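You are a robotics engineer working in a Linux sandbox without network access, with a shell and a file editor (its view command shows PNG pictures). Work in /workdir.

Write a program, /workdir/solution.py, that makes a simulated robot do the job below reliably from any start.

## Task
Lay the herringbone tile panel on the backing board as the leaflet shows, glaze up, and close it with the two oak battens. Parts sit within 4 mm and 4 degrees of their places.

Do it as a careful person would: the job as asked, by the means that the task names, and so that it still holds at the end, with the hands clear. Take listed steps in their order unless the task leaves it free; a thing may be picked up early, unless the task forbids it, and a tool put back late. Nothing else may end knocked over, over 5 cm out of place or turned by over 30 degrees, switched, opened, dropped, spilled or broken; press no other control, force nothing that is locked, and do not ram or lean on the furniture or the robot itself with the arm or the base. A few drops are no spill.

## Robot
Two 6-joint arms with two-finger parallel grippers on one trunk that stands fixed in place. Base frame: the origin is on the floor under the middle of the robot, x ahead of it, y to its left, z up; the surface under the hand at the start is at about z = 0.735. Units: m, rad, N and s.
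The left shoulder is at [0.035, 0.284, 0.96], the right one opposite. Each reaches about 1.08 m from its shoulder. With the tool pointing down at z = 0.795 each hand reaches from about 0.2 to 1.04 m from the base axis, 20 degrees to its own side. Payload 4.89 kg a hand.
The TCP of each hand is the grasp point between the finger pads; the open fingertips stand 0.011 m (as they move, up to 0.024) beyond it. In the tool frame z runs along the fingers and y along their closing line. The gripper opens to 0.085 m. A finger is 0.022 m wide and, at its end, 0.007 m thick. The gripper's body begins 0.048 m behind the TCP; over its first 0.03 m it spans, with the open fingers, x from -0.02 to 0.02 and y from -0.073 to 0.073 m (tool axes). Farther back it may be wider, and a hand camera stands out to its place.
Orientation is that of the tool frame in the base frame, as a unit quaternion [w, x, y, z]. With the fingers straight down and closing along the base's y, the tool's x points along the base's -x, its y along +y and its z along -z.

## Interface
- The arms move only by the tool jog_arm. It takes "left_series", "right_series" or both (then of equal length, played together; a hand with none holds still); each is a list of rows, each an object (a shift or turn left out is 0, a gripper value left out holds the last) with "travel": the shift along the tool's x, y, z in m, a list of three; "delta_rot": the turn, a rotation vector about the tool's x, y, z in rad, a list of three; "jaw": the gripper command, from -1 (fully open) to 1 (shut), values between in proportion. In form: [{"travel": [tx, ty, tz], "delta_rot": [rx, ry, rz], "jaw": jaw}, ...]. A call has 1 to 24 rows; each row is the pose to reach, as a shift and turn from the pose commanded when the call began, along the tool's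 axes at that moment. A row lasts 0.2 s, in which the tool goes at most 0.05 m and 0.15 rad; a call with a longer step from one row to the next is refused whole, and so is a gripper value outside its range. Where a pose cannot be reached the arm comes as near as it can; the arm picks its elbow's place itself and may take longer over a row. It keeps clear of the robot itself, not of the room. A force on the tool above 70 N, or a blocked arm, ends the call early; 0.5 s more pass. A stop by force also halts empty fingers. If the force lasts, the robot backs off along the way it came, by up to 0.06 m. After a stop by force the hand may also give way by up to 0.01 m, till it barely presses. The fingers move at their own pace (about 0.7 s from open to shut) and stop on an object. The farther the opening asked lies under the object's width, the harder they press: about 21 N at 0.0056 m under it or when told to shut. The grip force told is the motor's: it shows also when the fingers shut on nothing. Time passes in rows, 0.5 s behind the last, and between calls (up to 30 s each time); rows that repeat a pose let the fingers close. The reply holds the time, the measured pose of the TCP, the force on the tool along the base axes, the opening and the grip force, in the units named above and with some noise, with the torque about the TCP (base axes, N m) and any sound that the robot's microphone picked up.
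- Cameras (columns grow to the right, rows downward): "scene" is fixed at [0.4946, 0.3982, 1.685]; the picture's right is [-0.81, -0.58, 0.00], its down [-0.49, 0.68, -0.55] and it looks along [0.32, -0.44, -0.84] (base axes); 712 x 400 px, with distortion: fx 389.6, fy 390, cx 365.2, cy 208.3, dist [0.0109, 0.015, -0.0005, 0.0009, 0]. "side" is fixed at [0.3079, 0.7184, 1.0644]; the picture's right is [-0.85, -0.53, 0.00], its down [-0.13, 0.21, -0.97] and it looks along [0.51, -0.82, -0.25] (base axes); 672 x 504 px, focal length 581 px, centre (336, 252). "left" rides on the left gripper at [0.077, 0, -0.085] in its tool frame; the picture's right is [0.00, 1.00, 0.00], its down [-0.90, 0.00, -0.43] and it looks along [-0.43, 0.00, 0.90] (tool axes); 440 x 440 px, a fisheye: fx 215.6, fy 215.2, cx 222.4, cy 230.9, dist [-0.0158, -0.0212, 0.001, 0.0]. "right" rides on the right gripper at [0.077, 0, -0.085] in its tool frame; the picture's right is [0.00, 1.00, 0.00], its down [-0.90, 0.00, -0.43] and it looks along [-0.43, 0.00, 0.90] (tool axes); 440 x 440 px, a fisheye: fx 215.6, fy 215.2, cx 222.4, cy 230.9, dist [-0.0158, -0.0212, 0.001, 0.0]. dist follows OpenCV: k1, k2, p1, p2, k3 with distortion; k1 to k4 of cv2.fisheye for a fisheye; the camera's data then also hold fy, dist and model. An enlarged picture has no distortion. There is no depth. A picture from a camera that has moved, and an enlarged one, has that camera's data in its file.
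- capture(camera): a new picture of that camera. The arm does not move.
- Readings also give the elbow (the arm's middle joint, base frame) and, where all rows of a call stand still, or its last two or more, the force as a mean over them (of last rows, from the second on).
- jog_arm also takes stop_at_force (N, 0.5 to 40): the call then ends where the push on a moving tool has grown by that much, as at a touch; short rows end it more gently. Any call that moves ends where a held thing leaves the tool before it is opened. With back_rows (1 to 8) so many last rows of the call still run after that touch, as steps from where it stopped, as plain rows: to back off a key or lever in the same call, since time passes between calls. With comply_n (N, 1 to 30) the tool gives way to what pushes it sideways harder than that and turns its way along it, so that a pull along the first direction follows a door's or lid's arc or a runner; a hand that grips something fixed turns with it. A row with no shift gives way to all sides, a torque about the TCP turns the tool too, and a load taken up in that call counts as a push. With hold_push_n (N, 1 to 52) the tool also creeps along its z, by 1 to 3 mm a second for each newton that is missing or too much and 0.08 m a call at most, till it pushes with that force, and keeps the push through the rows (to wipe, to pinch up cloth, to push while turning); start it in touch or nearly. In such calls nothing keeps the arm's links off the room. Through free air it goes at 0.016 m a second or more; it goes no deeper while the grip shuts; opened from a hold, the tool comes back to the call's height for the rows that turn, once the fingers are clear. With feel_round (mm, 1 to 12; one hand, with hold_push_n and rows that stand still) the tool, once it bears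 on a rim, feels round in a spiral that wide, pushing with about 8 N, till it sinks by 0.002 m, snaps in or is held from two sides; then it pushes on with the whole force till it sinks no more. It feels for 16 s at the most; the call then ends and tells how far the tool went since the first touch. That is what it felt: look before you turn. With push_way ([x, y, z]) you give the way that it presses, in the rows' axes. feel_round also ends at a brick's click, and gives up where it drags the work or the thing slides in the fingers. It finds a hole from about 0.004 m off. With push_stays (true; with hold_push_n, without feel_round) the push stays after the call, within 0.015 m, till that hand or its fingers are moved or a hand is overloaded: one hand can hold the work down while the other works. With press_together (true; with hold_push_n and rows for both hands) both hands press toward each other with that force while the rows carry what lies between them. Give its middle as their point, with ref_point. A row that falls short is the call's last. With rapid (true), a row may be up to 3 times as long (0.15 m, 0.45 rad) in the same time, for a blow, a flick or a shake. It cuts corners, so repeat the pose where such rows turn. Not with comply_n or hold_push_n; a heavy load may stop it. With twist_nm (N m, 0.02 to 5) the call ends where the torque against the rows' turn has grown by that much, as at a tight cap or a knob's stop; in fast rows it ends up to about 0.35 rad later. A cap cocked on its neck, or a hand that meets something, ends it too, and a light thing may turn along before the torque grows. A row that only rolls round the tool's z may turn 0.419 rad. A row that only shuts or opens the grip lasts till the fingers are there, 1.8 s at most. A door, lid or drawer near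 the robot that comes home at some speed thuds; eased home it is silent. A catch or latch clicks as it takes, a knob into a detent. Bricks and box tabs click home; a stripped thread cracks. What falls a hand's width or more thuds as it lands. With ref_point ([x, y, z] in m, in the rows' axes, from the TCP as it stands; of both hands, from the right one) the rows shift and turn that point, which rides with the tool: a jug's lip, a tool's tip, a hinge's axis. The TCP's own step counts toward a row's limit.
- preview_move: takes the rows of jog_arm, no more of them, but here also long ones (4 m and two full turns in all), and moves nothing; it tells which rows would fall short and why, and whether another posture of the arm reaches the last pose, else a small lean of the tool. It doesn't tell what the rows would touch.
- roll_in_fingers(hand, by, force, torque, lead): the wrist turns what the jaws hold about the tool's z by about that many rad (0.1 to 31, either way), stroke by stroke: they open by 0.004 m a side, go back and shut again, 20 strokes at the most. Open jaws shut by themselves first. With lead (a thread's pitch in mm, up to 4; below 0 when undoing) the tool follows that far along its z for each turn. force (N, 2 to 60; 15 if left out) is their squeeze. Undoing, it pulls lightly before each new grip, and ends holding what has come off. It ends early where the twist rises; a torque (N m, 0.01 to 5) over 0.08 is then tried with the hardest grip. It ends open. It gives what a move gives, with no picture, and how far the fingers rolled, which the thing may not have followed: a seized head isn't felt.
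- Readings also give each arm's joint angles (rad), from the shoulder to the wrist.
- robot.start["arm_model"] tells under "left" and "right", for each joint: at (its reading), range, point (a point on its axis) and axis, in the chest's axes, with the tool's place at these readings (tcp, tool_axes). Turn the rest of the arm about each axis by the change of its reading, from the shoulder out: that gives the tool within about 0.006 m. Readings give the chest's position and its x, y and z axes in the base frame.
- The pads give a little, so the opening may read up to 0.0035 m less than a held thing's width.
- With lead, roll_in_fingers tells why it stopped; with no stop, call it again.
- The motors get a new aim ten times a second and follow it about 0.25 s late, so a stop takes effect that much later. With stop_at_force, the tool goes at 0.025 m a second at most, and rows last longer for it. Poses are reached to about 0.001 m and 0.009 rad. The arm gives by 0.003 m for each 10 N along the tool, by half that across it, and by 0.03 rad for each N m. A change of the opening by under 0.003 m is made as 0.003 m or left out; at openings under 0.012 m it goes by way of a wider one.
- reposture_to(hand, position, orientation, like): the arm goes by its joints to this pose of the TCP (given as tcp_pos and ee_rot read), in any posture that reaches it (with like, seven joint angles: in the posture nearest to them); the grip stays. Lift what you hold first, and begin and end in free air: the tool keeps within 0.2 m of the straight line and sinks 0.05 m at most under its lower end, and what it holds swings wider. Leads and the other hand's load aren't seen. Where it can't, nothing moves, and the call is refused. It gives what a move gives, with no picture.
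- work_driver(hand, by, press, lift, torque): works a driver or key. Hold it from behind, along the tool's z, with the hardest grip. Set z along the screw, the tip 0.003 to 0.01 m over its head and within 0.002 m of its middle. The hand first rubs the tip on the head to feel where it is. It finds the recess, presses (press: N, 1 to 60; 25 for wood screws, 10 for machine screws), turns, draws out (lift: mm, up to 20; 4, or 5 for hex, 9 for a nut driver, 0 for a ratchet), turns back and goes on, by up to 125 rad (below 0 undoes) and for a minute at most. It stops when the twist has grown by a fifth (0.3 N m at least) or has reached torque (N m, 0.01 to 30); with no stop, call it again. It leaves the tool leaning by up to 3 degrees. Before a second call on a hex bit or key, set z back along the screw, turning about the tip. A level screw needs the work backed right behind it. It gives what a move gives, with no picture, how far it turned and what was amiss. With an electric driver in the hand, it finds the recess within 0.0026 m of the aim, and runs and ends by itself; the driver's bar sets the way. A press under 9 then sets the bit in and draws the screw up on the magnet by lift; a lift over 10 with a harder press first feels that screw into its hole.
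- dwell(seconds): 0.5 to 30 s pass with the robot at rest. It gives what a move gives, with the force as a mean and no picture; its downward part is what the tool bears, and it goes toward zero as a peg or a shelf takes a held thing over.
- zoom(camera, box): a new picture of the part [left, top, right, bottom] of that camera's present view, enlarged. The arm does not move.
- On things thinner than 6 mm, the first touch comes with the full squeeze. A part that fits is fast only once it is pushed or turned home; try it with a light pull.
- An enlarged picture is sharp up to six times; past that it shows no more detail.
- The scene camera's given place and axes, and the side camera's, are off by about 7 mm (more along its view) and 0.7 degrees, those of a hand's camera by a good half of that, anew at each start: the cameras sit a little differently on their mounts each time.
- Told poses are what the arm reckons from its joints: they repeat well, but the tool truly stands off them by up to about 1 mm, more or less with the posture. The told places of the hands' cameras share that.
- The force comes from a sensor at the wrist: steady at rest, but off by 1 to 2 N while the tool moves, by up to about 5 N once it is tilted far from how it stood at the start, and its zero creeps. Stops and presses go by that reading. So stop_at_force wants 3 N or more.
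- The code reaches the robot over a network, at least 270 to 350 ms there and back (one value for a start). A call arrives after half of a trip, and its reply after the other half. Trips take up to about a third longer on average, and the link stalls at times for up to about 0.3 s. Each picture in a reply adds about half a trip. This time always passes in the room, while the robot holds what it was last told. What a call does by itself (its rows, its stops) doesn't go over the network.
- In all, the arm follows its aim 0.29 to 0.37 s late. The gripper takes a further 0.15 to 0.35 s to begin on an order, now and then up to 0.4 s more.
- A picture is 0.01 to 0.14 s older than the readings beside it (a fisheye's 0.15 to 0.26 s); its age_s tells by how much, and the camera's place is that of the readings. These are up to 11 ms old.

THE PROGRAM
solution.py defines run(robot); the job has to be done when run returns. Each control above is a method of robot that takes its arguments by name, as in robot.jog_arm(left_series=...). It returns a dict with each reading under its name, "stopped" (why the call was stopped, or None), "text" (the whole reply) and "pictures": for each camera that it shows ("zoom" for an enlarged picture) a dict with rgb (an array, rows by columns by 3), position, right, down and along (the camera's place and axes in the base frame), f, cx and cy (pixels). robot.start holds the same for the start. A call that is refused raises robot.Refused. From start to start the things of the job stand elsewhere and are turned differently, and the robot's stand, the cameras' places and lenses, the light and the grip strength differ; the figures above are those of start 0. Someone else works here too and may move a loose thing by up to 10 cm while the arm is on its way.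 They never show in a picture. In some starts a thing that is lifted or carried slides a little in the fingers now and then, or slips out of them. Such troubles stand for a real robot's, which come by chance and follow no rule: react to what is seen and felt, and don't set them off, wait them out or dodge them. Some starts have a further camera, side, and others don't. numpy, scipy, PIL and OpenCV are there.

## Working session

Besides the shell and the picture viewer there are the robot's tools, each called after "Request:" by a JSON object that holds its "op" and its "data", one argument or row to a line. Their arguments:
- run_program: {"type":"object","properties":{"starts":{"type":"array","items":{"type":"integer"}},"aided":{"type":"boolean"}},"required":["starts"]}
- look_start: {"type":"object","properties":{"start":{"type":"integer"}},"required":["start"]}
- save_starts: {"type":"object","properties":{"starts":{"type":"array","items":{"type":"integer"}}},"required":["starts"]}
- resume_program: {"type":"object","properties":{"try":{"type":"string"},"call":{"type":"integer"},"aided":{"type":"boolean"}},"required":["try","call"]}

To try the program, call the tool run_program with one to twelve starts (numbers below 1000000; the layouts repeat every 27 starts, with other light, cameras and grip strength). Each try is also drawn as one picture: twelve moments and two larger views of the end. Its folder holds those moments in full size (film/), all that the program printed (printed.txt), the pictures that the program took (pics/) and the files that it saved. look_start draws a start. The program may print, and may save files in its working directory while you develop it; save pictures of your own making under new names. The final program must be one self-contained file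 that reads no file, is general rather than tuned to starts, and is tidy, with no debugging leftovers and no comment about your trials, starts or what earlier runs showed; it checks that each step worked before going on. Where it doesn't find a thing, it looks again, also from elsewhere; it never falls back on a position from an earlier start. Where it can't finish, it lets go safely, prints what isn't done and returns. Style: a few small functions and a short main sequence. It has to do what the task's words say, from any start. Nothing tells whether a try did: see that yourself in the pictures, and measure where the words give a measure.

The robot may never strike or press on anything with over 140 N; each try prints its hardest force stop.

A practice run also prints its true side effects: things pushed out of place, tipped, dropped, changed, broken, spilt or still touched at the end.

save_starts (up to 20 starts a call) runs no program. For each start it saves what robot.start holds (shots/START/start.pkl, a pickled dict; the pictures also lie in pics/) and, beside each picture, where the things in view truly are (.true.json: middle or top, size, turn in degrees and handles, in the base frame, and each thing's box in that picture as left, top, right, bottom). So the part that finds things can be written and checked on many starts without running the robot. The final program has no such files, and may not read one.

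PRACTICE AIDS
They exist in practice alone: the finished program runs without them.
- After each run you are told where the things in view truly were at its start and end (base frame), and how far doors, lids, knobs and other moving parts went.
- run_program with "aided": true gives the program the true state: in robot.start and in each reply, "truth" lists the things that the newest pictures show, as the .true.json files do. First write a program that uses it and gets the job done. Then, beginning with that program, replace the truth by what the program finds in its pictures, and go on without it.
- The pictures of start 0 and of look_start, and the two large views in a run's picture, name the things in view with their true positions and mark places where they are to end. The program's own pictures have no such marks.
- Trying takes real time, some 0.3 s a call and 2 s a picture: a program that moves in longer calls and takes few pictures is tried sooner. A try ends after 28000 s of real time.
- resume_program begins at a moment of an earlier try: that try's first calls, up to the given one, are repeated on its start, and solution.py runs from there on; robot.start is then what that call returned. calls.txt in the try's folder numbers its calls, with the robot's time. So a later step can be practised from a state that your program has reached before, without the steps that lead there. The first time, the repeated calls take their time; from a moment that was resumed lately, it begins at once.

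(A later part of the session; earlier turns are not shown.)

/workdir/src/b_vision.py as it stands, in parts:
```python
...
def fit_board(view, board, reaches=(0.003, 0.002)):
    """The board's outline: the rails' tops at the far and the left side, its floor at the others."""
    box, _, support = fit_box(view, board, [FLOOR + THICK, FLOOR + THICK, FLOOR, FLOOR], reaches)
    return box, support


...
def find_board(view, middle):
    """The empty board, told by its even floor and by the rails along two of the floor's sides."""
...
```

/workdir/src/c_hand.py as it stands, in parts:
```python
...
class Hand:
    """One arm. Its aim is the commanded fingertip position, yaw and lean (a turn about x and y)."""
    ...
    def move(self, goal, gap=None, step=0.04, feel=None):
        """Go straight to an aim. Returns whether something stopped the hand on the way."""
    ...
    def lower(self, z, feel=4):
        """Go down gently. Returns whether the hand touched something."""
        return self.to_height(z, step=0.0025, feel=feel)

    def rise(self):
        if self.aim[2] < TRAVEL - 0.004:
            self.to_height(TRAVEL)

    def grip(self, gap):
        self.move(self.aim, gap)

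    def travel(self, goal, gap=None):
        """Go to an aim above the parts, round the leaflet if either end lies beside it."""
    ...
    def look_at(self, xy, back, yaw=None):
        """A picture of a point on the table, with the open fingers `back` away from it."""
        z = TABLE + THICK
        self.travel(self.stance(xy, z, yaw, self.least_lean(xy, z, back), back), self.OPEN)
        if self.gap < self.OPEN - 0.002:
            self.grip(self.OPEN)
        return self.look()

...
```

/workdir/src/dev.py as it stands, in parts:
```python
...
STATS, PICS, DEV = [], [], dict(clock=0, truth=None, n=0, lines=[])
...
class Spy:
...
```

View /workdir/start0/pics/000_scene.png

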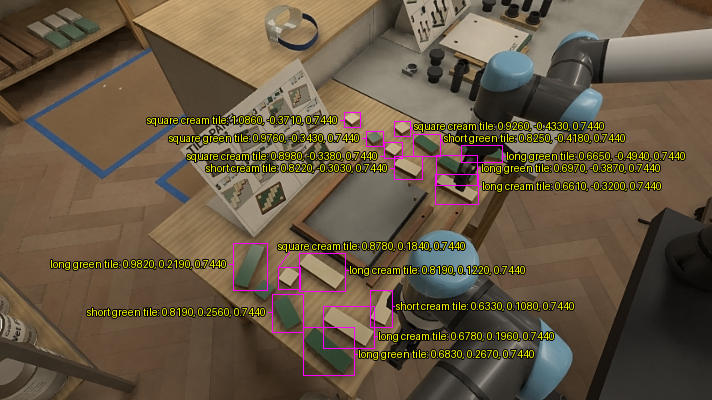

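View /workdir/v/leaflet.png

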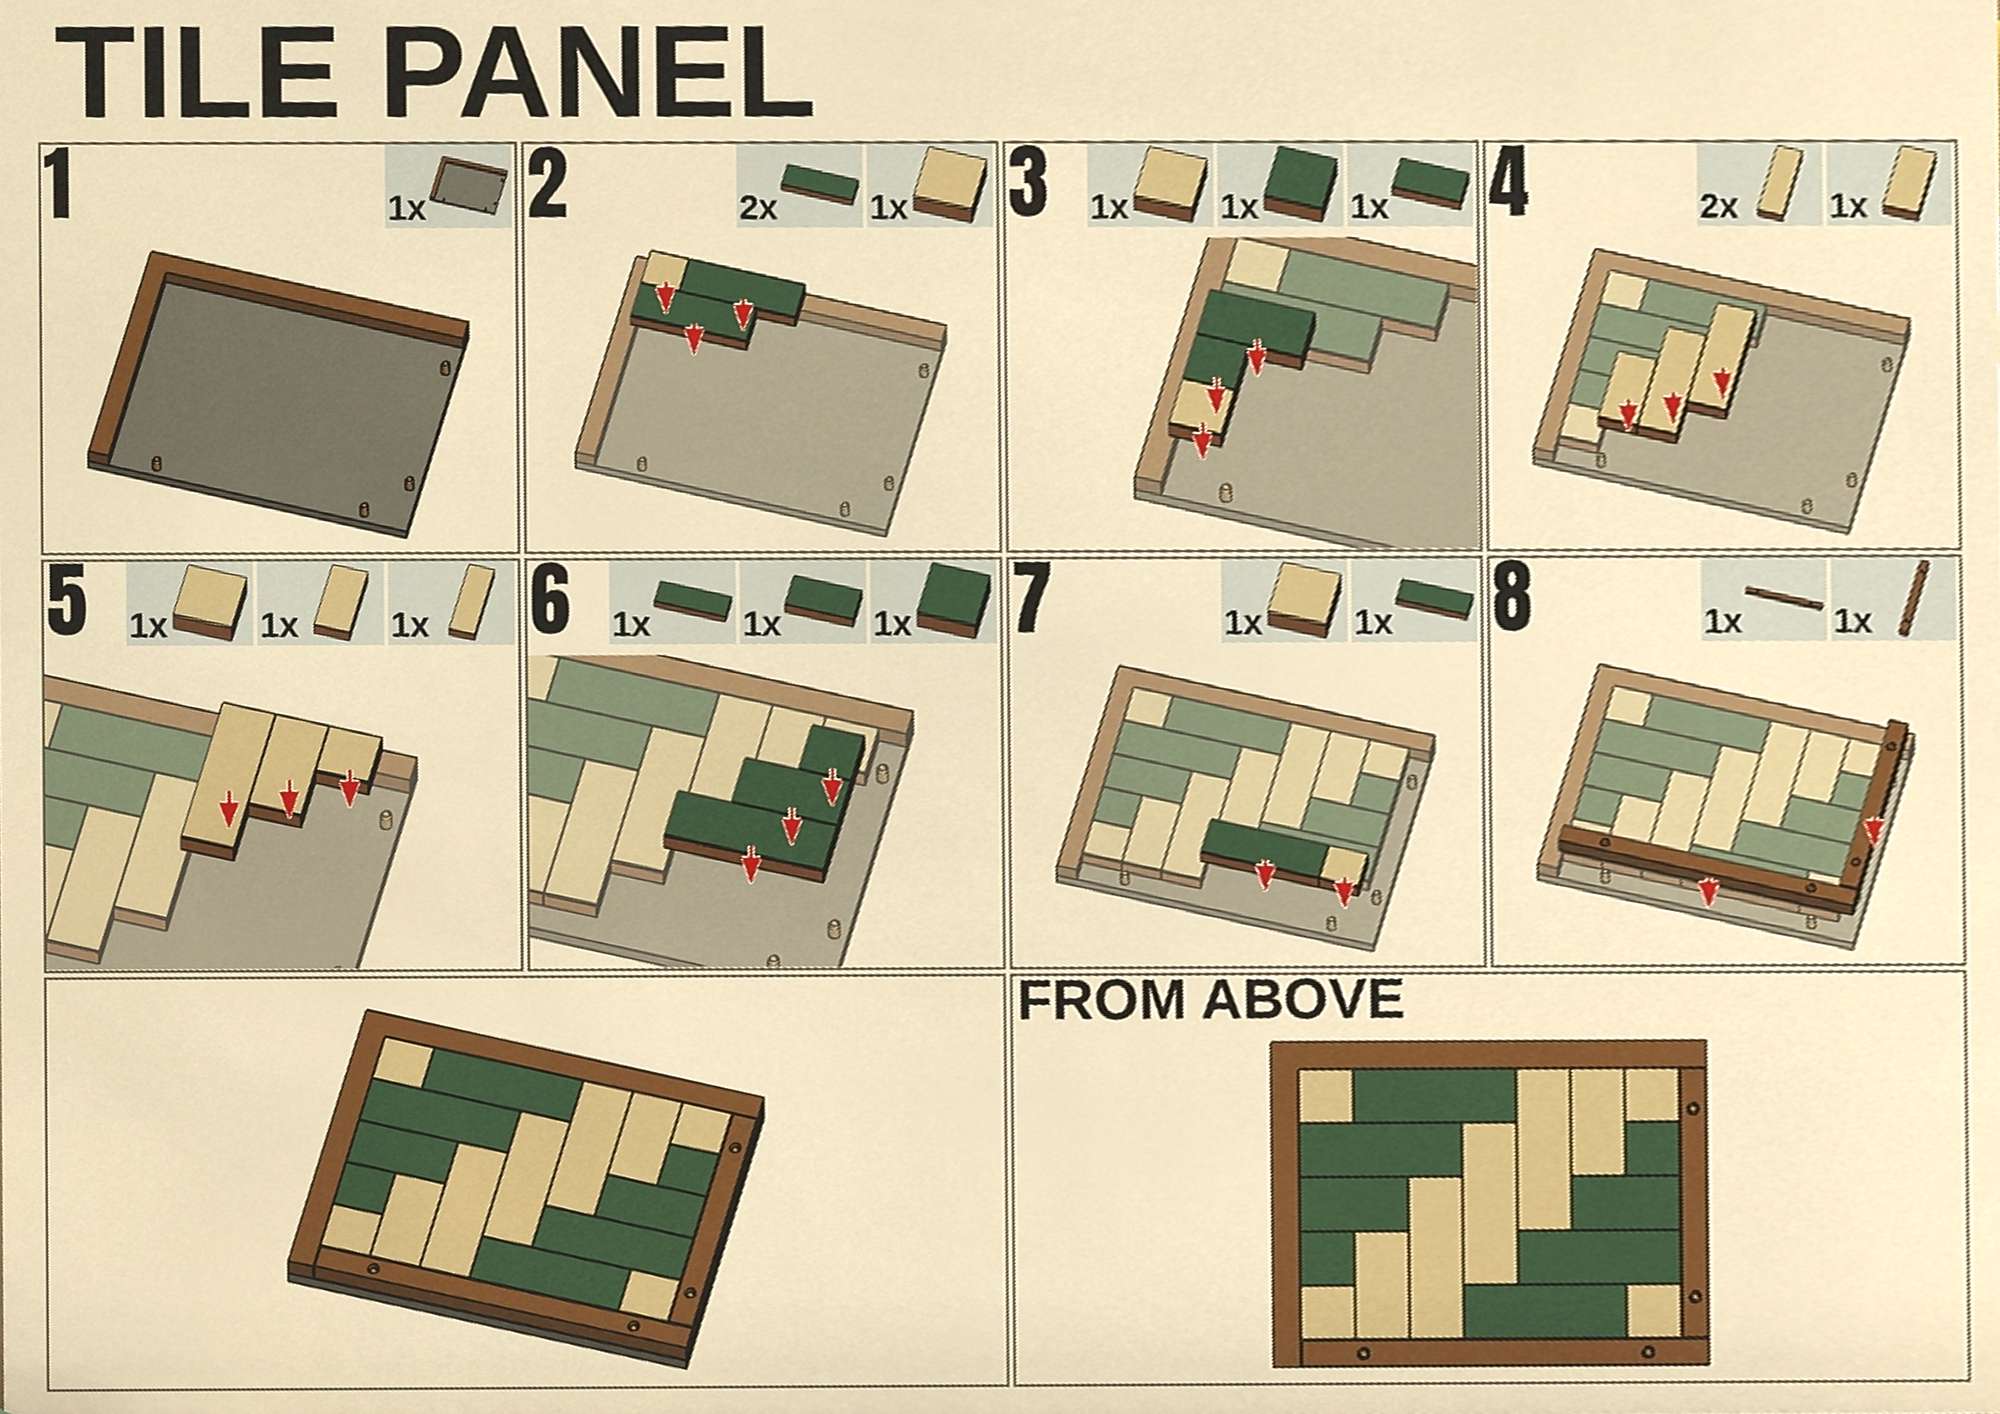

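```bash
cd /workdir; cat t9.py; cat t10.py; cat mont.py; grep -v "   mv\|   pic" runs/011_start1/log.txt | cut -c1-170 | sed -n 5,100p
```

```text
from off import *
import re
ims=[];lab=[]
for run in sys.argv[1:]:
    D=load(run); L=open(f'runs/{run}/log.txt').read().split('\n'); 
    for i,l in enumerate(L):
        if ' held ' in l:
            n=int([x for x in L[i-3:i] if '   pic' in x][-1].split()[-1]); p=D['pics'][n]; v=view(p)
            ims.append(cv2.imdecode(p['pic']['rgb'],1)[40:400,40:400]); lab.append(str(n)+l[l.index('held')+4:][:28])
sel=[0,1,3,4,7,8,9,10,11,12]
mont([ims[i] for i in sel],5,'v/a.png',1,[lab[i] for i in sel])
from off import *
D=load('011_start0'); b=np.r_[.85,-.095,0,.24,.32]; ims=[]
for n in (38,48,59,72,83,90):
    p=D['pics'][n]; v=view(p); bb,s=fit_board(v,b); res=.0007; half=.2
    im=draw(v,b,half,.767,res)
    for side,z in enumerate([.767,.767,.749,.749]):
        r,_=edge_points(v,b,side,z,.004); xy=v.eye[:2]+r[:,:2]*((.767-v.eye[2])/r[:,2])[:,None]
        for q in xy: cv2.circle(im,tuple(np.int32((b[:2]+half-q)[::-1]/res).tolist()),2,(0,0,255),-1)
        print(n,p['side'],side,(((to_local(b,v.eye[:2]+r[:,:2])*NORMALS[side]).sum(1)-b[3+side%2]/2)*1000)[::2])
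    ims.append(im)
mont(ims,3,'v/a.png')
import sys, cv2, numpy as np
def mont(files, cols, out, scale=1.0, labels=None):
    ims=[cv2.imread(f) if isinstance(f,str) else f for f in files]
    h=max(i.shape[0] for i in ims if i is not None); w=max(i.shape[1] for i in ims if i is not None)
    rows=(len(ims)+cols-1)//cols
    M=np.zeros((rows*h,cols*w,3),np.uint8)
    for k,i in enumerate(ims):
        if i is None: continue
        if i.ndim==2: i=cv2.cvtColor(i,cv2.COLOR_GRAY2BGR)
        i=i.copy()
        if labels: cv2.putText(i,str(labels[k]),(5,20),0,0.6,(0,255,255),2)
        M[k//cols*h:k//cols*h+i.shape[0],k%cols*w:k%cols*w+i.shape[1]]=i
    if scale!=1: M=cv2.resize(M,None,fx=scale,fy=scale,interpolation=cv2.INTER_AREA if scale<1 else cv2.INTER_CUBIC)
    cv2.imwrite(out,M)
def scatter(x,y,c,title='',W=700,H=520):
    x,y=np.array(x,float),np.array(y,float); im=np.full((H,W,3),255,np.uint8)
    fx=lambda v:int(50+(v-x.min())/(np.ptp(x)+1e-9)*(W-70)); fy=lambda v:int(H-30-(v-y.min())/(np.ptp(y)+1e-9)*(H-60))
    for v in np.linspace(x.min(),x.max(),8): cv2.line(im,(fx(v),20),(fx(v),H-25),(225,)*3); cv2.putText(im,'%.2f'%v,(fx(v)-18,H-8),0,.42,(0,0,0))
    for v in np.linspace(y.min(),y.max(),8): cv2.line(im,(45,fy(v)),(W,fy(v)),(225,)*3); cv2.putText(im,'%.2f'%v,(0,fy(v)+4),0,.42,(0,0,0))
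    for a,b,k in zip(x,y,c): cv2.circle(im,(fx(a),fy(b)),2,k,-1)
    cv2.putText(im,title,(60,14),0,.5,(0,0,0)); return im
 178.2 c66 STOCK [850.1  54.7   1.6] Counter({('oak', 15): 1}) [(('oak', 10), array([628.9,  85. ])), (('cream', 6), array([ 632.7, -105.6])), (('cream', 4), array([ 870.
 178.2 c66 PLACE 0 ('cream', 2)
 178.2 c66 CARRY left ('cream', 2) [ 737.7 -163.5  351.1] -> [924.9 160.8   1.6] 0.749
 189.6 c68 found ('cream', 2) [ 2.3 -0. ]
 204.2 c74 board [850.7  54.4   8.3] [0.2 0.7 0.  0. ]
 204.2 c74 held [ -2.2   4.3 -10.4] rise 2.2 [0.8 0.  1.  0.6]
 215.7 c80 board [851.3  54.8  -0.7] [0.3 1.  0.7 0.4] part moved [ 2.1 -4.5 12.2] [1. 1. 1. 1.] ['cream']
 215.7 c80 OFF ('cream', 2) [ -4.4 -18.2  21.1] truth-seen [-1.   0.5] tilt 0
 227.6 c87 board [851.3  55.3  -1.2] [0.5 0.9 0.5 0.1] part moved [-1.3 -2.  -2.8] [1. 1. 1. 1.] ['cream']
 227.6 c87 OFF ('cream', 2) [-0.6 -1.4 -2.2] truth-seen [0.2 0.2] tilt 0
 240.9 c96 board [851.3  55.1  -1. ] [0.3 0.9 0.5 0.1] part moved [-2.2 -2.5 -3. ] [1. 1. 1. 1.] ['cream']
 240.9 c96 OFF ('cream', 2) [-0.6 -1.3 -3.2] truth-seen [0.1 0.2] tilt 0
 254.2 c105 board [851.4  54.9  -0.7] [0.3 0.9 0.5 0.1] part moved [-1.1 -2.  -2.2] [1. 1. 1. 1.] ['cream']
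 254.2 c105 OFF ('cream', 2) [-0.4 -1.1 -2.5] truth-seen [-0.   1.3] tilt 0
 265.7 c113 board [851.4  55.   -0.9] [0.4 0.9 0.5 0.2] part moved [-2.1 -1.6 -1.7] [1. 1. 1. 1.] ['cream']
 265.7 c113 OFF ('cream', 2) [-0.6 -0.6 -1.5] truth-seen [0.1 0.7] tilt 0
 265.7 c113 PLACE 1 ('green', 6)
 265.7 c113 CARRY left ('green', 6) [ 686.4 -225.3  -10.7] -> [ 899.5   89.9 1569.9] 0.749
 269.7 c115 found ('green', 6) [-0.1  0.1]
 285.1 c121 board [851.1  54.1   4.8] [0.3 0.8 0.5 0. ]
 285.1 c121 held [-1.1  1.2 11.6] rise -1.1 [0.  0.4 1.  0.4]
 297.0 c127 board [850.7  54.7  -0.1] [0.3 0.8 0.9 0.8] part moved [-0.5 -0.6 -8.9] [1. 1. 1. 1.] ['green']
 297.0 c127 OFF ('green', 6) [-32.3  -6.   -4. ] truth-seen [-0.4  0.3] tilt 0
 307.7 c133 board [851.2  54.7   1.4] [0.2 0.7 0.9 0.9] part moved [ -0.1  -2.2 -25. ] [0.6 0.  0.6 0. ] ['green']
 307.7 c133 MISHAP the part is not where it should be
 313.2 c137 board [850.7  54.5   1.6] [0.1 0.6 0.9 0.7] part moved [ 0.2  0.  -0.3] [1. 1. 1. 1.] ['green']
 313.2 c137 OFF ('green', 6) [-30.7  -5.6 -11.2] truth-seen [-0.9  0. ] tilt 0
 327.4 c146 board [851.5  54.6   1.5] [0.1 0.7 0.7 0.9] part moved [-1.7 -1.3 81.4] [1. 1. 1. 1.] ['green']
 327.4 c146 OFF ('green', 6) [-5.4 -3.8 81.5] truth-seen [-1.1  0. ] tilt 0
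 341.0 c155 board [851.7  54.5   2.1] [0.1 0.6 0.6 0.7] part moved [-2.  -1.1 -4.7] [1. 1. 1. 1.] ['green']
 341.0 c155 OFF ('green', 6) [-0.4  0.2 -5.3] truth-seen [-0.2  0.1] tilt 0
 341.0 c155 PLACE 2 ('green', 6)
 341.0 c155 CARRY left ('green', 6) [692.6 413.4  45.4] -> [ 877.5  129.6 1572.9] 0.749
 344.7 c157 found ('green', 6) [-0.4 -0.4]
 358.9 c163 board [850.5  54.5  12.5] [0.2 0.  0.5 0. ]
 358.9 c163 held [-1.2 -0.7  0.5] rise 1.2 [0.  0.4 1.  0.4]
 371.6 c169 board [850.6  54.6   3.3] [0.1 0.8 0.9 0.5] part moved [ 0.  -0.1  1.4] [1. 1. 1. 1.] ['green']
 371.6 c169 OFF ('green', 6) [-14.7  -4.9  10.5] truth-seen [-0.6  0.3] tilt 0
 383.7 c177 board [851.1  54.4   1. ] [0.1 0.9 0.9 0.6] part moved [ -1.2  -1.7 -16.3] [0.8 1.  1.  1. ] ['green']
 383.7 c177 OFF ('green', 6) [ -0.2  -0.4 -13.9] truth-seen [-0.9  1. ] tilt 0
 396.2 c185 board [851.2  54.6   0.8] [0.1 0.9 0.9 0.5] part moved [ -0.3  -0.8 -14.5] [1.  1.  1.  0.9] ['green']
 396.2 c185 OFF ('green', 6) [  0.4   0.4 -14.3] truth-seen [-0.5 -0.1] tilt 0
 396.2 c185 PLACE 3 ('green', 4)
 396.2 c185 CARRY left ('green', 4) [830.5 411.7 -11.2] -> [ 837.1  149.6 1571.6] 0.749
 399.5 c187 found ('green', 4) [-0.7 -0.4]
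 413.8 c193 board [850.5  55.    1.6] [0.  0.9 0.2 0. ]
 413.8 c193 held [-0.5  0.9 -0.3] rise 1.7 [0.2 0.2 1.  0.2]
 426.1 c199 board [850.3  54.6  -1. ] [0.  0.8 0.9 0.3] part moved [ 0.5 -1.2 -1.5] [1. 1. 1. 1.] ['green']
 426.1 c199 OFF ('green', 4) [-13.6  -5.8   1.1] truth-seen [-0.8  0.2] tilt 0
 439.5 c208 board [850.3  54.7   1. ] [0.  0.9 0.9 0.1] part moved [-0.7 -0.6  0.1] [1. 1. 1. 1.] ['green']
 439.5 c208 OFF ('green', 4) [-0.1  0.3 -1.9] truth-seen [-1. -0.] tilt 0
 439.5 c208 PLACE 4 ('green', 2)
 439.5 c208 CARRY left ('green', 2) [937.2 303.5   7.6] -> [805.1 160.6   1. ] 0.749
 442.1 c210 found ('green', 2) [-0.   0.1]
 455.4 c216 board [850.1  55.8   0.8] [0.  0.3 0.8 0. ]
 455.4 c216 held [-10.8   3.8  -6. ] rise 17.1 [0.8 0.2 1.  0.8]
 462.4 c221 board [850.1  55.5   1.4] [0.  0.3 0.8 0. ]
 462.4 c221 held [-10.7   3.3  -7.2] rise 16.8 [0.8 0.2 1.  0.6]
 469.3 c226 board [850.4  55.5   1.7] [0.  0.3 0.8 0. ]
 469.3 c226 held [-10.4   6.6 -16.9] rise 17.3 [0.6 0.2 0.8 0.6]
 473.8 c228 MISHAP the part does not go down
 486.6 c235 CARRY left ('green', 2) [690. 150.   0.] -> [805.2 161.5   1.7] 0.749
 490.8 c237 MISHAP the part is not where it was
 494.6 c239 CARRY right ('green', 2) [ 935.5 -299.5  224.1] -> [ 750.  -150.  1570.8] 0.735
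 503.4 c242 found ('green', 2) [-0.1  0.1]
 517.4 c248 held [-0.9 -0.   2.3] rise -0.0 [1. 0. 1. 0.]
 527.4 c252 CARRY left ('green', 2) [ 750.  -150.  1570.8] -> [805.2 161.5   1.7] 0.749
 536.3 c255 found ('green', 2) [1.8 1.8]
 551.4 c261 board [850.1  55.3   1.2] [0.  0.3 0.8 0. ]
 551.4 c261 held [  2.8   3.8 -21.6] rise 0.3 [0.  0.  1.  0.6]
 562.3 c267 board [850.   54.8   0.5] [0.  0.7 1.  0.2] part moved [-2.1 -0.1 13.6] [1.  0.4 1.  0. ] ['green']
 562.3 c267 MISHAP the part is not where it should be
 568.2 c271 board [850.1  54.7   0.9] [0.  0.7 1.  0.2] part moved [-0.2 -0.3 -5.8] [1. 1. 1. 1.] ['green']
 568.2 c271 OFF ('green', 2) [ -6.9 -20.2  12.4] truth-seen [-1.1  0.6] tilt 0
 579.9 c278 board [850.1  55.3   0.1] [0.  0.9 1.  0.2] part moved [-1.2 -0.  -1.7] [1. 1. 1. 1.] ['green']
 579.9 c278 OFF ('green', 2) [-0.5 -0.  -0.8] truth-seen [0.4 0.7] tilt 0
 579.9 c278 PLACE 5 ('cream', 2)
 579.9 c278 CARRY right ('cream', 2) [ 831.1 -297.1  305.5] -> [ 720. -180.    0.] 0.735
 587.7 c281 found ('cream', 2) [-0.1 -0.1]
 602.3 c287 held [-1.9  5.  -8.9] rise 0.8 [0.8 0.  1.  0.8]
 612.3 c291 CARRY left ('cream', 2) [ 720. -180.    0.] -> [767.1 163.3   0.1] 0.749
 620.3 c293 RESYNC [-0. -0. -0.]
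 620.3 c294 found ('cream', 2) [ 4. -4.]
 633.7 c300 board [850.3  55.4  -0.6] [0.  0.1 0.9 0.1]
 633.7 c300 held [-3.1 -1.1  1.1] rise 2.5 [1.  0.2 1.  0. ]
 641.0 c305 board [850.5  55.5  -0.5] [0.  0.1 0.9 0. ]
 641.0 c305 held [-3.5  4.2 -3.4] rise 2.7 [0.8 0.  1.  0.4]
 647.8 c310 board [850.2  55.4  -0.7] [0.  0.1 0.9 0. ]
 647.8 c310 held [-3.5 -0.9 -4. ] rise 2.4 [1.  0.4 1.  0.2]
 652.4 c312 MISHAP the part does not go down
 662.1 c319 CARRY left ('cream', 2) [690. 160.   0.] -> [767.2 163.5  -0.7] 0.749
 666.2 c321 MISHAP the part is not where it was
 668.9 c323 CARRY right ('cream', 2) [ 920.9 -228.3 1422.7] -> [ 750.  -150.  1570.8] 0.735
 674.2 c324 RESYNC [0. 0. 0.]
 677.7 c326 found ('cream', 2) [0.1 0.3]
 692.6 c332 held [-0.4  3.5 11.7] rise 0.8 [0.8 0.  1.  0.2]
```

```bash
cd /workdir; grep -E " c(12[6-9]|13[0-9]|14[0-6]|26[1-7]) " runs/011_start1/log.txt | cut -c1-170; python t9.py 011_start1
```

```text
 297.0 c126    mv l [888.5  93.4 862.6] err [-0.3  0.   0.2] yaw -0.38 lean 0.10 gap 0.085 0.0849 f [ 2.2 -0.5 -0.2] q3 0.68 
 297.0 c127    pic 38
 297.0 c127 board [850.7  54.7  -0.1] [0.3 0.8 0.9 0.8] part moved [-0.5 -0.6 -8.9] [1. 1. 1. 1.] ['green']
 297.0 c127 OFF ('green', 6) [-32.3  -6.   -4. ] truth-seen [-0.4  0.3] tilt 0
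 299.6 c128    mv l [908.5  84.3 786.1] err [-0.1 -0.4  0. ] yaw -0.38 lean 0.10 gap 0 0.0 f [-0.2 -0.5  0.5] q3 0.60 
 302.6 c129    mv l [908.3  84.3 767.6] err [-0.3 -0.4  4.5] yaw -0.38 lean 0.10 gap None 0.0 f [-0.6 -0.3  3.6] q3 0.62 touch
 304.5 c130    mv l [924.6  86.5 767.6] err [-13.3  -1.2   0. ] yaw -0.37 lean 0.10 gap None 0.0 f [ 1.8 -0.4  1.3] q3 0.49 touch
 305.8 c131    mv l [924.5  86.5 798.2] err [-0.1  0.2  0.1] yaw -0.37 lean 0.10 gap None 0.0 f [ 1.  -0.1  0. ] q3 0.46 
 307.7 c132    mv l [904.3  94.8 862.2] err [-0.1 -0.  -0.2] yaw -0.37 lean 0.10 gap 0.085 0.0849 f [ 2.1 -0.6  0.1] q3 0.56 
 307.7 c133    pic 39
 307.7 c133 board [851.2  54.7   1.4] [0.2 0.7 0.9 0.9] part moved [ -0.1  -2.2 -25. ] [0.6 0.  0.6 0. ] ['green']
 307.7 c133 MISHAP the part is not where it should be
 309.6 c134    mv l [889.9 100.6 911.4] err [ 0.5  0.1 -0.8] yaw -0.37 lean 0.10 gap 0.085 0.0849 f [ 2.  -0.8  0.1] q3 0.60 
 309.6 c135    pic 40
 313.2 c136    mv l [889.5  93.1 862.5] err [-0.   0.1  0.1] yaw -0.38 lean 0.10 gap 0.085 0.0849 f [ 0.6 -0.1  0.8] q3 0.67 
 313.2 c137    pic 41
 313.2 c137 board [850.7  54.5   1.6] [0.1 0.6 0.9 0.7] part moved [ 0.2  0.  -0.3] [1. 1. 1. 1.] ['green']
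 313.2 c137 OFF ('green', 6) [-30.7  -5.6 -11.2] truth-seen [-0.9  0. ] tilt 0
 315.7 c138    mv l [910.1  84.  785.5] err [-0.  -0.9 -0.6] yaw -0.38 lean 0.10 gap 0 0.0 f [ 0.9 -0.3  1.1] q3 0.59 
 318.8 c139    mv l [910.4  84.  767.7] err [ 0.3 -0.9  4.6] yaw -0.38 lean 0.10 gap None 0.0 f [ 0.8 -0.9  0. ] q3 0.60 touch
 320.0 c140    mv l [910.4  84.  767.6] err [ 0.3 -0.9  0.9] yaw -0.38 lean 0.10 gap None 0.0 f [ 0.7 -0.8  2.4] q3 0.60 
 321.1 c141    mv l [910.4  84.  767.6] err [ 0.3 -0.9  1.9] yaw -0.38 lean 0.10 gap None 0.0 f [ 0.6 -0.4  4.5] q3 0.60 
 323.2 c142    mv l [936.9  87.9 767.7] err [-1.   0.1  2. ] yaw -0.36 lean 0.10 gap None 0.0 f [-1.6 -0.9  4.8] q3 0.34 
 324.4 c143    mv l [938.3  87.5 767.5] err [-0.9  0.8  1.8] yaw -0.36 lean 0.10 gap None 0.0 f [-1.8  0.5  5.1] q3 0.32 
 325.5 c144    mv l [939.6  86.7 797.2] err [ 0.4 -0.1 -0.9] yaw -0.36 lean 0.10 gap None 0.0 f [ 1.2 -0.6  0.8] q3 0.26 
 327.4 c145    mv l [917.7  96.1 861.8] err [ 0.2 -0.  -0.6] yaw -0.36 lean 0.10 gap 0.085 0.0849 f [ 0.6 -0.6  0.1] q3 0.46 
 327.4 c146    pic 42
 327.4 c146 board [851.5  54.6   1.5] [0.1 0.7 0.7 0.9] part moved [-1.7 -1.3 81.4] [1. 1. 1. 1.] ['green']
 327.4 c146 OFF ('green', 6) [-5.4 -3.8 81.5] truth-seen [-1.1  0. ] tilt 0
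 551.4 c261    pic 63
 551.4 c261 board [850.1  55.3   1.2] [0.  0.3 0.8 0. ]
 551.4 c261 held [  2.8   3.8 -21.6] rise 0.3 [0.  0.  1.  0.6]
 553.1 c262    mv l [799.7 155.  785.8] err [-2.7 -2.4 -1.2] yaw 0.02 lean 0.00 gap None 0.0393 f [1.6 0.1 0.3] q3 1.17 
 557.5 c263    mv l [799.6 155.  749.9] err [-2.7 -2.4  2.9] yaw 0.02 lean 0.00 gap None 0.0393 f [ 0.1 -0.2  0.5] q3 1.19 touch
 559.0 c264    mv l [799.6 155.  749.9] err [-2.7 -2.4  0. ] yaw 0.02 lean 0.00 gap 0.044199999999999996 0.0444 f [0.7 0.5 0. ] q3 1.19 
 560.2 c265    mv l [800.1 155.3 787.5] err [-2.3 -2.1  0.5] yaw 0.02 lean 0.00 gap None 0.0444 f [0.9 0.4 0. ] q3 1.17 
 562.3 c266    mv l [803.2 159.3 863. ] err [-1.8 -2.   0. ] yaw -0.33 lean 0.00 gap 0.085 0.0852 f [ 1.2 -1.1 -0.1] q3 1.10 
 562.3 c267    pic 64
 562.3 c267 board [850.   54.8   0.5] [0.  0.7 1.  0.2] part moved [-2.1 -0.1 13.6] [1.  0.4 1.  0. ] ['green']
 562.3 c267 MISHAP the part is not where it should be
```

View /workdir/v/a.png

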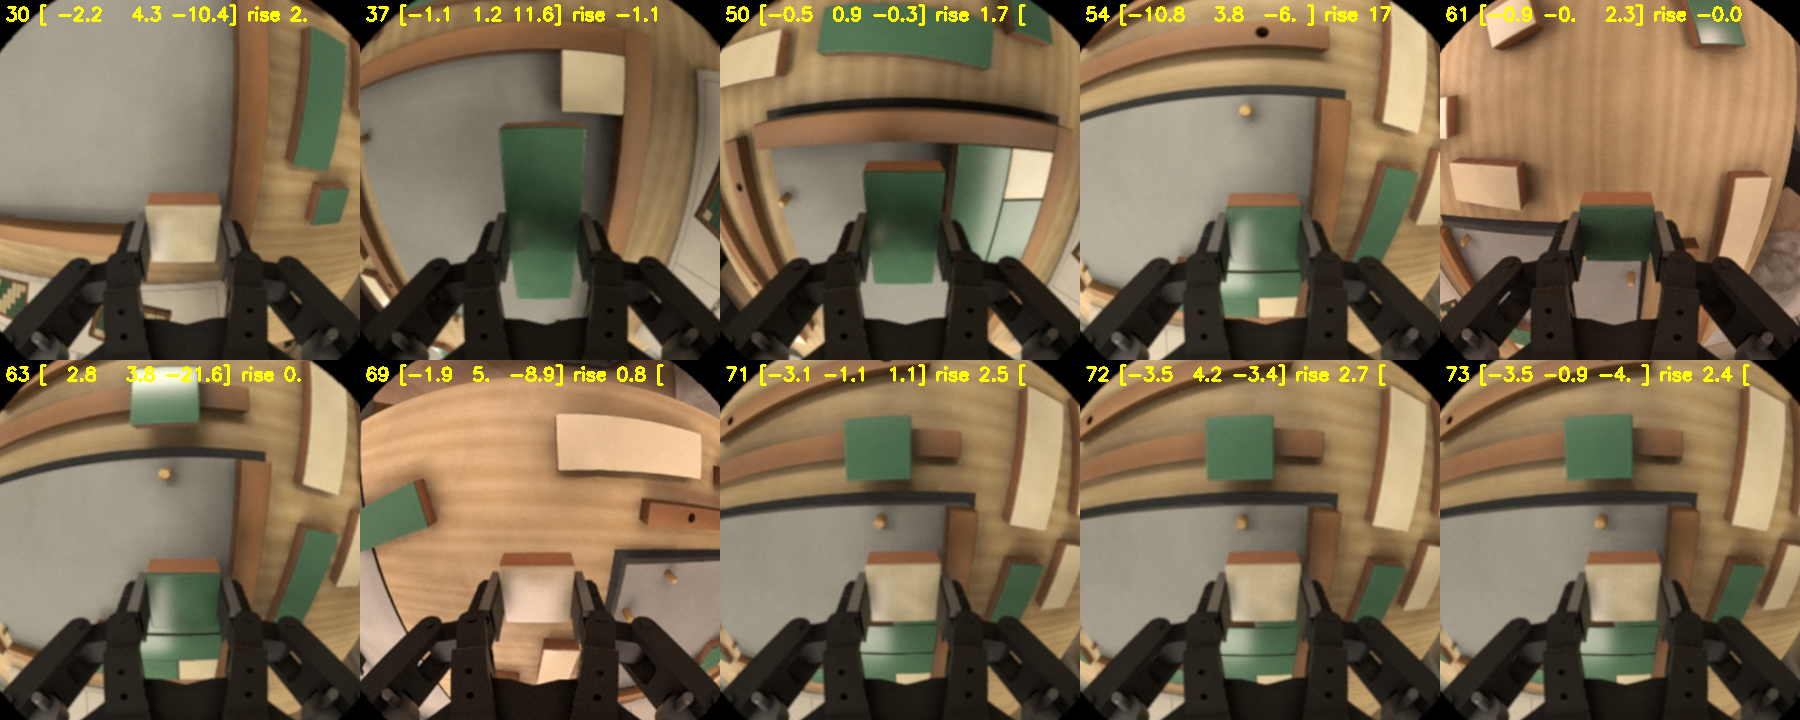

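```bash
cd /workdir; cp -r src src_v1; cat > src/push_test.py <<'EOF'
def run(robot):
    r = Spy(robot); h = Hand(r, 'right')
    h.travel(np.r_[0.80, 0.02, 0.80, 0, 0, 0], 0); h.grip(0)
    h.lower(0.757)
    for k in range(3):
        h.move(h.aim + [0, 0.013, 0, 0, 0, 0], step=0.002, feel=25)
    h.rise()
    print('\n'.join(DEV['lines']))
EOF
cat src/a_geometry.py src/b_vision.py src/c_hand.py src/dev.py src/push_test.py > solution.py; python -c "import solution"
```

```text
(no output)
```

Request:
{"op": "run_program", "data": {
  "starts": [0],
  "aided": true
}}

```text
start 0: the program ran to its end; ended at 17 s after 7 calls; force stops 0; side effects: none; picture: runs/012_start0/film.png
truly, at the start (base frame, m): long cream tile middle [0.819, 0.122, 0.744], turned 1.0 degrees; long cream tile middle [0.661, -0.32, 0.744], turned 0.0 degrees; long cream tile middle [0.678, 0.196, 0.744], turned 4.0 degrees; long green tile middle [0.697, -0.387, 0.744], turned -5.0 degrees; long green tile middle [0.683, 0.267, 0.744], turned -3.0 degrees; long green tile middle [0.665, -0.494, 0.744], turned 21.0 degrees; long green tile middle [0.982, 0.219, 0.744], turned -69.0 degrees; short cream tile middle [0.822, -0.303, 0.744], turned 1.0 degrees; short cream tile middle [0.633, 0.108, 0.744], turned -81.0 degrees; short green tile middle [0.825, -0.418, 0.744], turned -10.0 degrees; short green tile middle [0.819, 0.256, 0.744], turned -23.0 degrees; square cream tile middle [1.086, -0.371, 0.744], turned -100.0 degrees; square cream tile middle [0.926, -0.433, 0.744], turned -105.0 degrees; square cream tile middle [0.898, -0.338, 0.744], turned -94.0 degrees; square cream tile middle [0.878, 0.184, 0.744], turned 4.0 degrees; square green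 tile middle [0.976, -0.343, 0.744], turned 71.0 degrees
truly, at the end (base frame, m): long cream tile middle [0.826, 0.123, 0.744], turned 1.0 degrees; long cream tile middle [0.661, -0.32, 0.744], turned 0.0 degrees; long cream tile middle [0.678, 0.196, 0.744], turned 4.0 degrees; long green tile middle [0.697, -0.387, 0.744], turned -5.0 degrees; long green tile middle [0.683, 0.267, 0.744], turned -3.0 degrees; long green tile middle [0.665, -0.494, 0.744], turned 21.0 degrees; long green tile middle [0.982, 0.219, 0.744], turned -69.0 degrees; short cream tile middle [0.822, -0.303, 0.744], turned 1.0 degrees; short cream tile middle [0.633, 0.108, 0.744], turned -81.0 degrees; short green tile middle [0.825, -0.418, 0.744], turned -10.0 degrees; short green tile middle [0.819, 0.256, 0.744], turned -23.0 degrees; square cream tile middle [1.086, -0.371, 0.744], turned -100.0 degrees; square cream tile middle [0.926, -0.433, 0.744], turned -105.0 degrees; square cream tile middle [0.898, -0.338, 0.744], turned -94.0 degrees; square cream tile middle [0.878, 0.184, 0.744], turned 4.0 degrees; square green tile middle [0.976, -0.343, 0.744], turned 71.0 degrees
   2.6 c1    mv r [800.2  20.3 800. ] err [0.2 0.3 0. ] yaw 0.00 lean 0.00 gap 0 0.0 f [-0.3  0.3  0.1] q3 0.76 
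   3.8 c2    mv r [800.2  19.8 800.3] err [ 0.2 -0.2  0.3] yaw 0.00 lean 0.00 gap 0 0.0 f [-0.5  0.2  0.2] q3 0.77 
   8.3 c3    mv r [800.3  20.2 757.4] err [0.3 0.2 0.4] yaw 0.00 lean 0.00 gap None 0.0 f [-0.2  0.3  0.5] q3 0.80 
  10.7 c4    mv r [800.3  32.5 756.7] err [ 0.3 -0.5 -0.3] yaw 0.00 lean 0.00 gap None 0.0 f [ 0.2 -0.2  0. ] q3 0.76 
  13.1 c5    mv r [801.1  43.8 761.3] err [ 1.1 -2.2  4.3] yaw 0.00 lean 0.00 gap None 0.0 f [-1.  -6.   7.9] q3 0.71 
  15.5 c6    mv r [801.5  54.1 761.4] err [ 1.5 -4.9  4.4] yaw 0.00 lean 0.00 gap None 0.0 f [ -0.9 -12.2   8.9] q3 0.65 
  15.5 c6 RESYNC [ 0. -0.  0.]
  16.6 c7    mv r [800.2  58.6 782.6] err [-1.2  4.5 -4.4] yaw 0.00 lean 0.00 gap None 0.0 f [-0.2  0.1  0. ] q3 0.64 
  16.6 c7 RESYNC [-0.  0. -0.]
```

```bash
cd /workdir; ls runs/012_start0 runs/012_start0/film; cat runs/012_start0/calls.txt | cut -c1-200
```

```text
runs/012_start0:
calls.txt
film
film.png
pics
printed.txt
solution.py

runs/012_start0/film:
00_0s.png
01_0s.png
02_8s.png
03_8s.png
04_8s.png
05_8s.png
06_15s.png
07_15s.png
08_15s.png
09_15s.png
10_17s.png
11_17s.png
1 2.6 s jog_arm
2 3.8 s jog_arm
3 8.3 s jog_arm
4 10.7 s jog_arm
5 13.1 s jog_arm
6 15.5 s jog_arm
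7 16.6 s jog_arm
```

View /workdir/runs/012_start0/film.png

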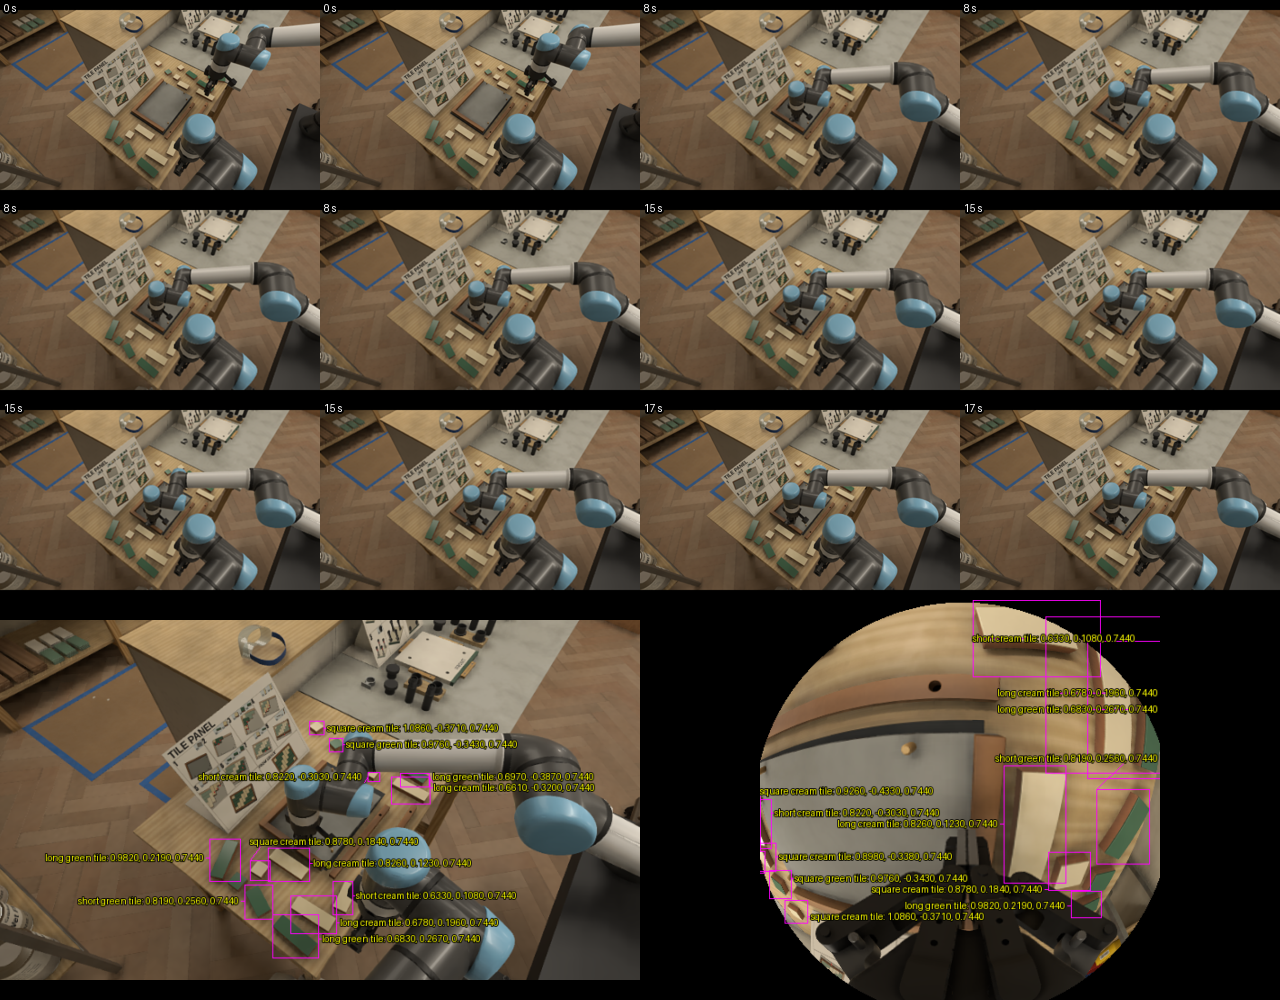

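```bash
cd /workdir; cat > src/push_test.py <<'EOF'
def run(robot):
    r = Spy(robot); h = Hand(r, 'right'); b = np.r_[.85, -.095, 0, .24, .32]
    def see():
        v = h.look_at(b[:2], 0.16, 0); bb = find_board(v, b[:2]); print('board', None if bb is None else fit_board(v, bb, (.009, .005, .003))[0] * 1000)
    see()
    h.travel(np.r_[0.84, 0.02, 0.80, np.pi / 2, 0, 0], 0); h.grip(0)
    h.lower(0.757)
    for k in range(5):
        h.move(h.aim + [0, 0.007, 0, 0, 0, 0], step=0.002, feel=25)
    h.rise(); see()
    print('\n'.join(l[:130] for l in DEV['lines'][3:]))
EOF
cat src/a_geometry.py src/b_vision.py src/c_hand.py src/dev.py src/push_test.py > solution.py; python -c "import solution"
```

```text
(no output)
```

Request:
{"op": "run_program", "data": {
  "starts": [0]
}}

```text
start 0: the program ran to its end; ended at 26 s after 13 calls; force stops 0; side effects: none; picture: runs/013_start0/film.png
truly, at the start (base frame, m): long cream tile middle [0.819, 0.122, 0.744], turned 1.0 degrees; long cream tile middle [0.661, -0.32, 0.744], turned 0.0 degrees; long cream tile middle [0.678, 0.196, 0.744], turned 4.0 degrees; long green tile middle [0.697, -0.387, 0.744], turned -5.0 degrees; long green tile middle [0.683, 0.267, 0.744], turned -3.0 degrees; long green tile middle [0.665, -0.494, 0.744], turned 21.0 degrees; long green tile middle [0.982, 0.219, 0.744], turned -69.0 degrees; short cream tile middle [0.822, -0.303, 0.744], turned 1.0 degrees; short cream tile middle [0.633, 0.108, 0.744], turned -81.0 degrees; short green tile middle [0.825, -0.418, 0.744], turned -10.0 degrees; short green tile middle [0.819, 0.256, 0.744], turned -23.0 degrees; square cream tile middle [1.086, -0.371, 0.744], turned -100.0 degrees; square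 cream tile middle [0.926, -0.433, 0.744], turned -105.0 degrees; square cream tile middle [0.898, -0.338, 0.744], turned -94.0 degrees; square cream tile middle [0.878, 0.184, 0.744], turned 4.0 degrees; square green tile middle [0.976, -0.343, 0.744], turned 71.0 degrees
truly, at the end (base frame, m): long cream tile middle [0.819, 0.122, 0.744], turned 1.0 degrees; long cream tile middle [0.661, -0.32, 0.744], turned 0.0 degrees; long cream tile middle [0.678, 0.196, 0.744], turned 4.0 degrees; long green tile middle [0.697, -0.387, 0.744], turned -5.0 degrees; long green tile middle [0.683, 0.267, 0.744], turned -3.0 degrees; long green tile middle [0.665, -0.494, 0.744], turned 21.0 degrees; long green tile middle [0.982, 0.219, 0.744], turned -69.0 degrees; short cream tile middle [0.822, -0.303, 0.744], turned 1.0 degrees; short cream tile middle [0.633, 0.108, 0.744], turned -81.0 degrees; short green tile middle [0.825, -0.418, 0.744], turned -10.0 degrees; short green tile middle [0.819, 0.256, 0.744], turned -23.0 degrees; square cream tile middle [1.086, -0.371, 0.744], turned -100.0 degrees; square cream tile middle [0.926, -0.433, 0.744], turned -105.0 degrees; square cream tile middle [0.898, -0.338, 0.744], turned -94.0 degrees; square cream tile middle [0.878, 0.184, 0.744], turned 4.0 degrees; square green tile middle [0.976, -0.343, 0.744], turned 71.0 degrees
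board [849.  -88.5   0.7 240.  320. ]
board [848.4 -72.3 -12.8 240.  320. ]
   7.6 c4    mv r [840.7  19.8 800.2] err [ 0.7 -0.2  0.2] yaw 1.57 lean 0.00 gap 0 0.0 f [-0.2  0.1  0. ] q3 0.48 
  12.2 c5    mv r [840.1  19.4 757. ] err [ 0.1 -0.6  0. ] yaw 1.57 lean 0.00 gap None 0.0 f [ 0.3 -0.1  0.3] q3 0.53 
  13.9 c6    mv r [840.1  26.8 757.1] err [ 0.1 -0.2  0.1] yaw 1.57 lean 0.00 gap None 0.0 f [-0.1  0.2 -0.1] q3 0.50 
  15.7 c7    mv r [840.3  33.5 757.5] err [ 0.3 -0.5  0.5] yaw 1.57 lean 0.00 gap None 0.0 f [-0.3  0.2 -0.4] q3 0.46 
  17.4 c8    mv r [841.5  37.3 757.5] err [ 1.5 -3.7  0.5] yaw 1.57 lean 0.00 gap None 0.0 f [-0.8 -6.9  0.9] q3 0.42 
  19.2 c9    mv r [841.9  43.4 758.1] err [ 1.9 -4.6  1.1] yaw 1.57 lean 0.00 gap None 0.0 f [-0.2 -9.   1.3] q3 0.38 
  19.2 c9 RESYNC [ 0. -0.  0.]
  21.0 c10    mv r [841.6  50.5 757.9] err [-0.3  0.1 -0.2] yaw 1.57 lean 0.00 gap None 0.0 f [ -1.6 -10.2   2.9] q3 0.32 
  22.3 c11    mv r [839.9  55.  786. ] err [-2.   4.6 -1. ] yaw 1.57 lean 0.00 gap None 0.0 f [-0.5  0.1  0.2] q3 0.28 
  22.3 c11 RESYNC [-0.  0. -0.]
  25.7 c12    mv r [850.1 -94.9 912.6] err [ 0.1  0.1 -0.4] yaw 0.00 lean 0.00 gap 0.085 0.0851 f [ 0.2  0.6 -0.4] q3 0.65 
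  25.7 c13    pic 1
```

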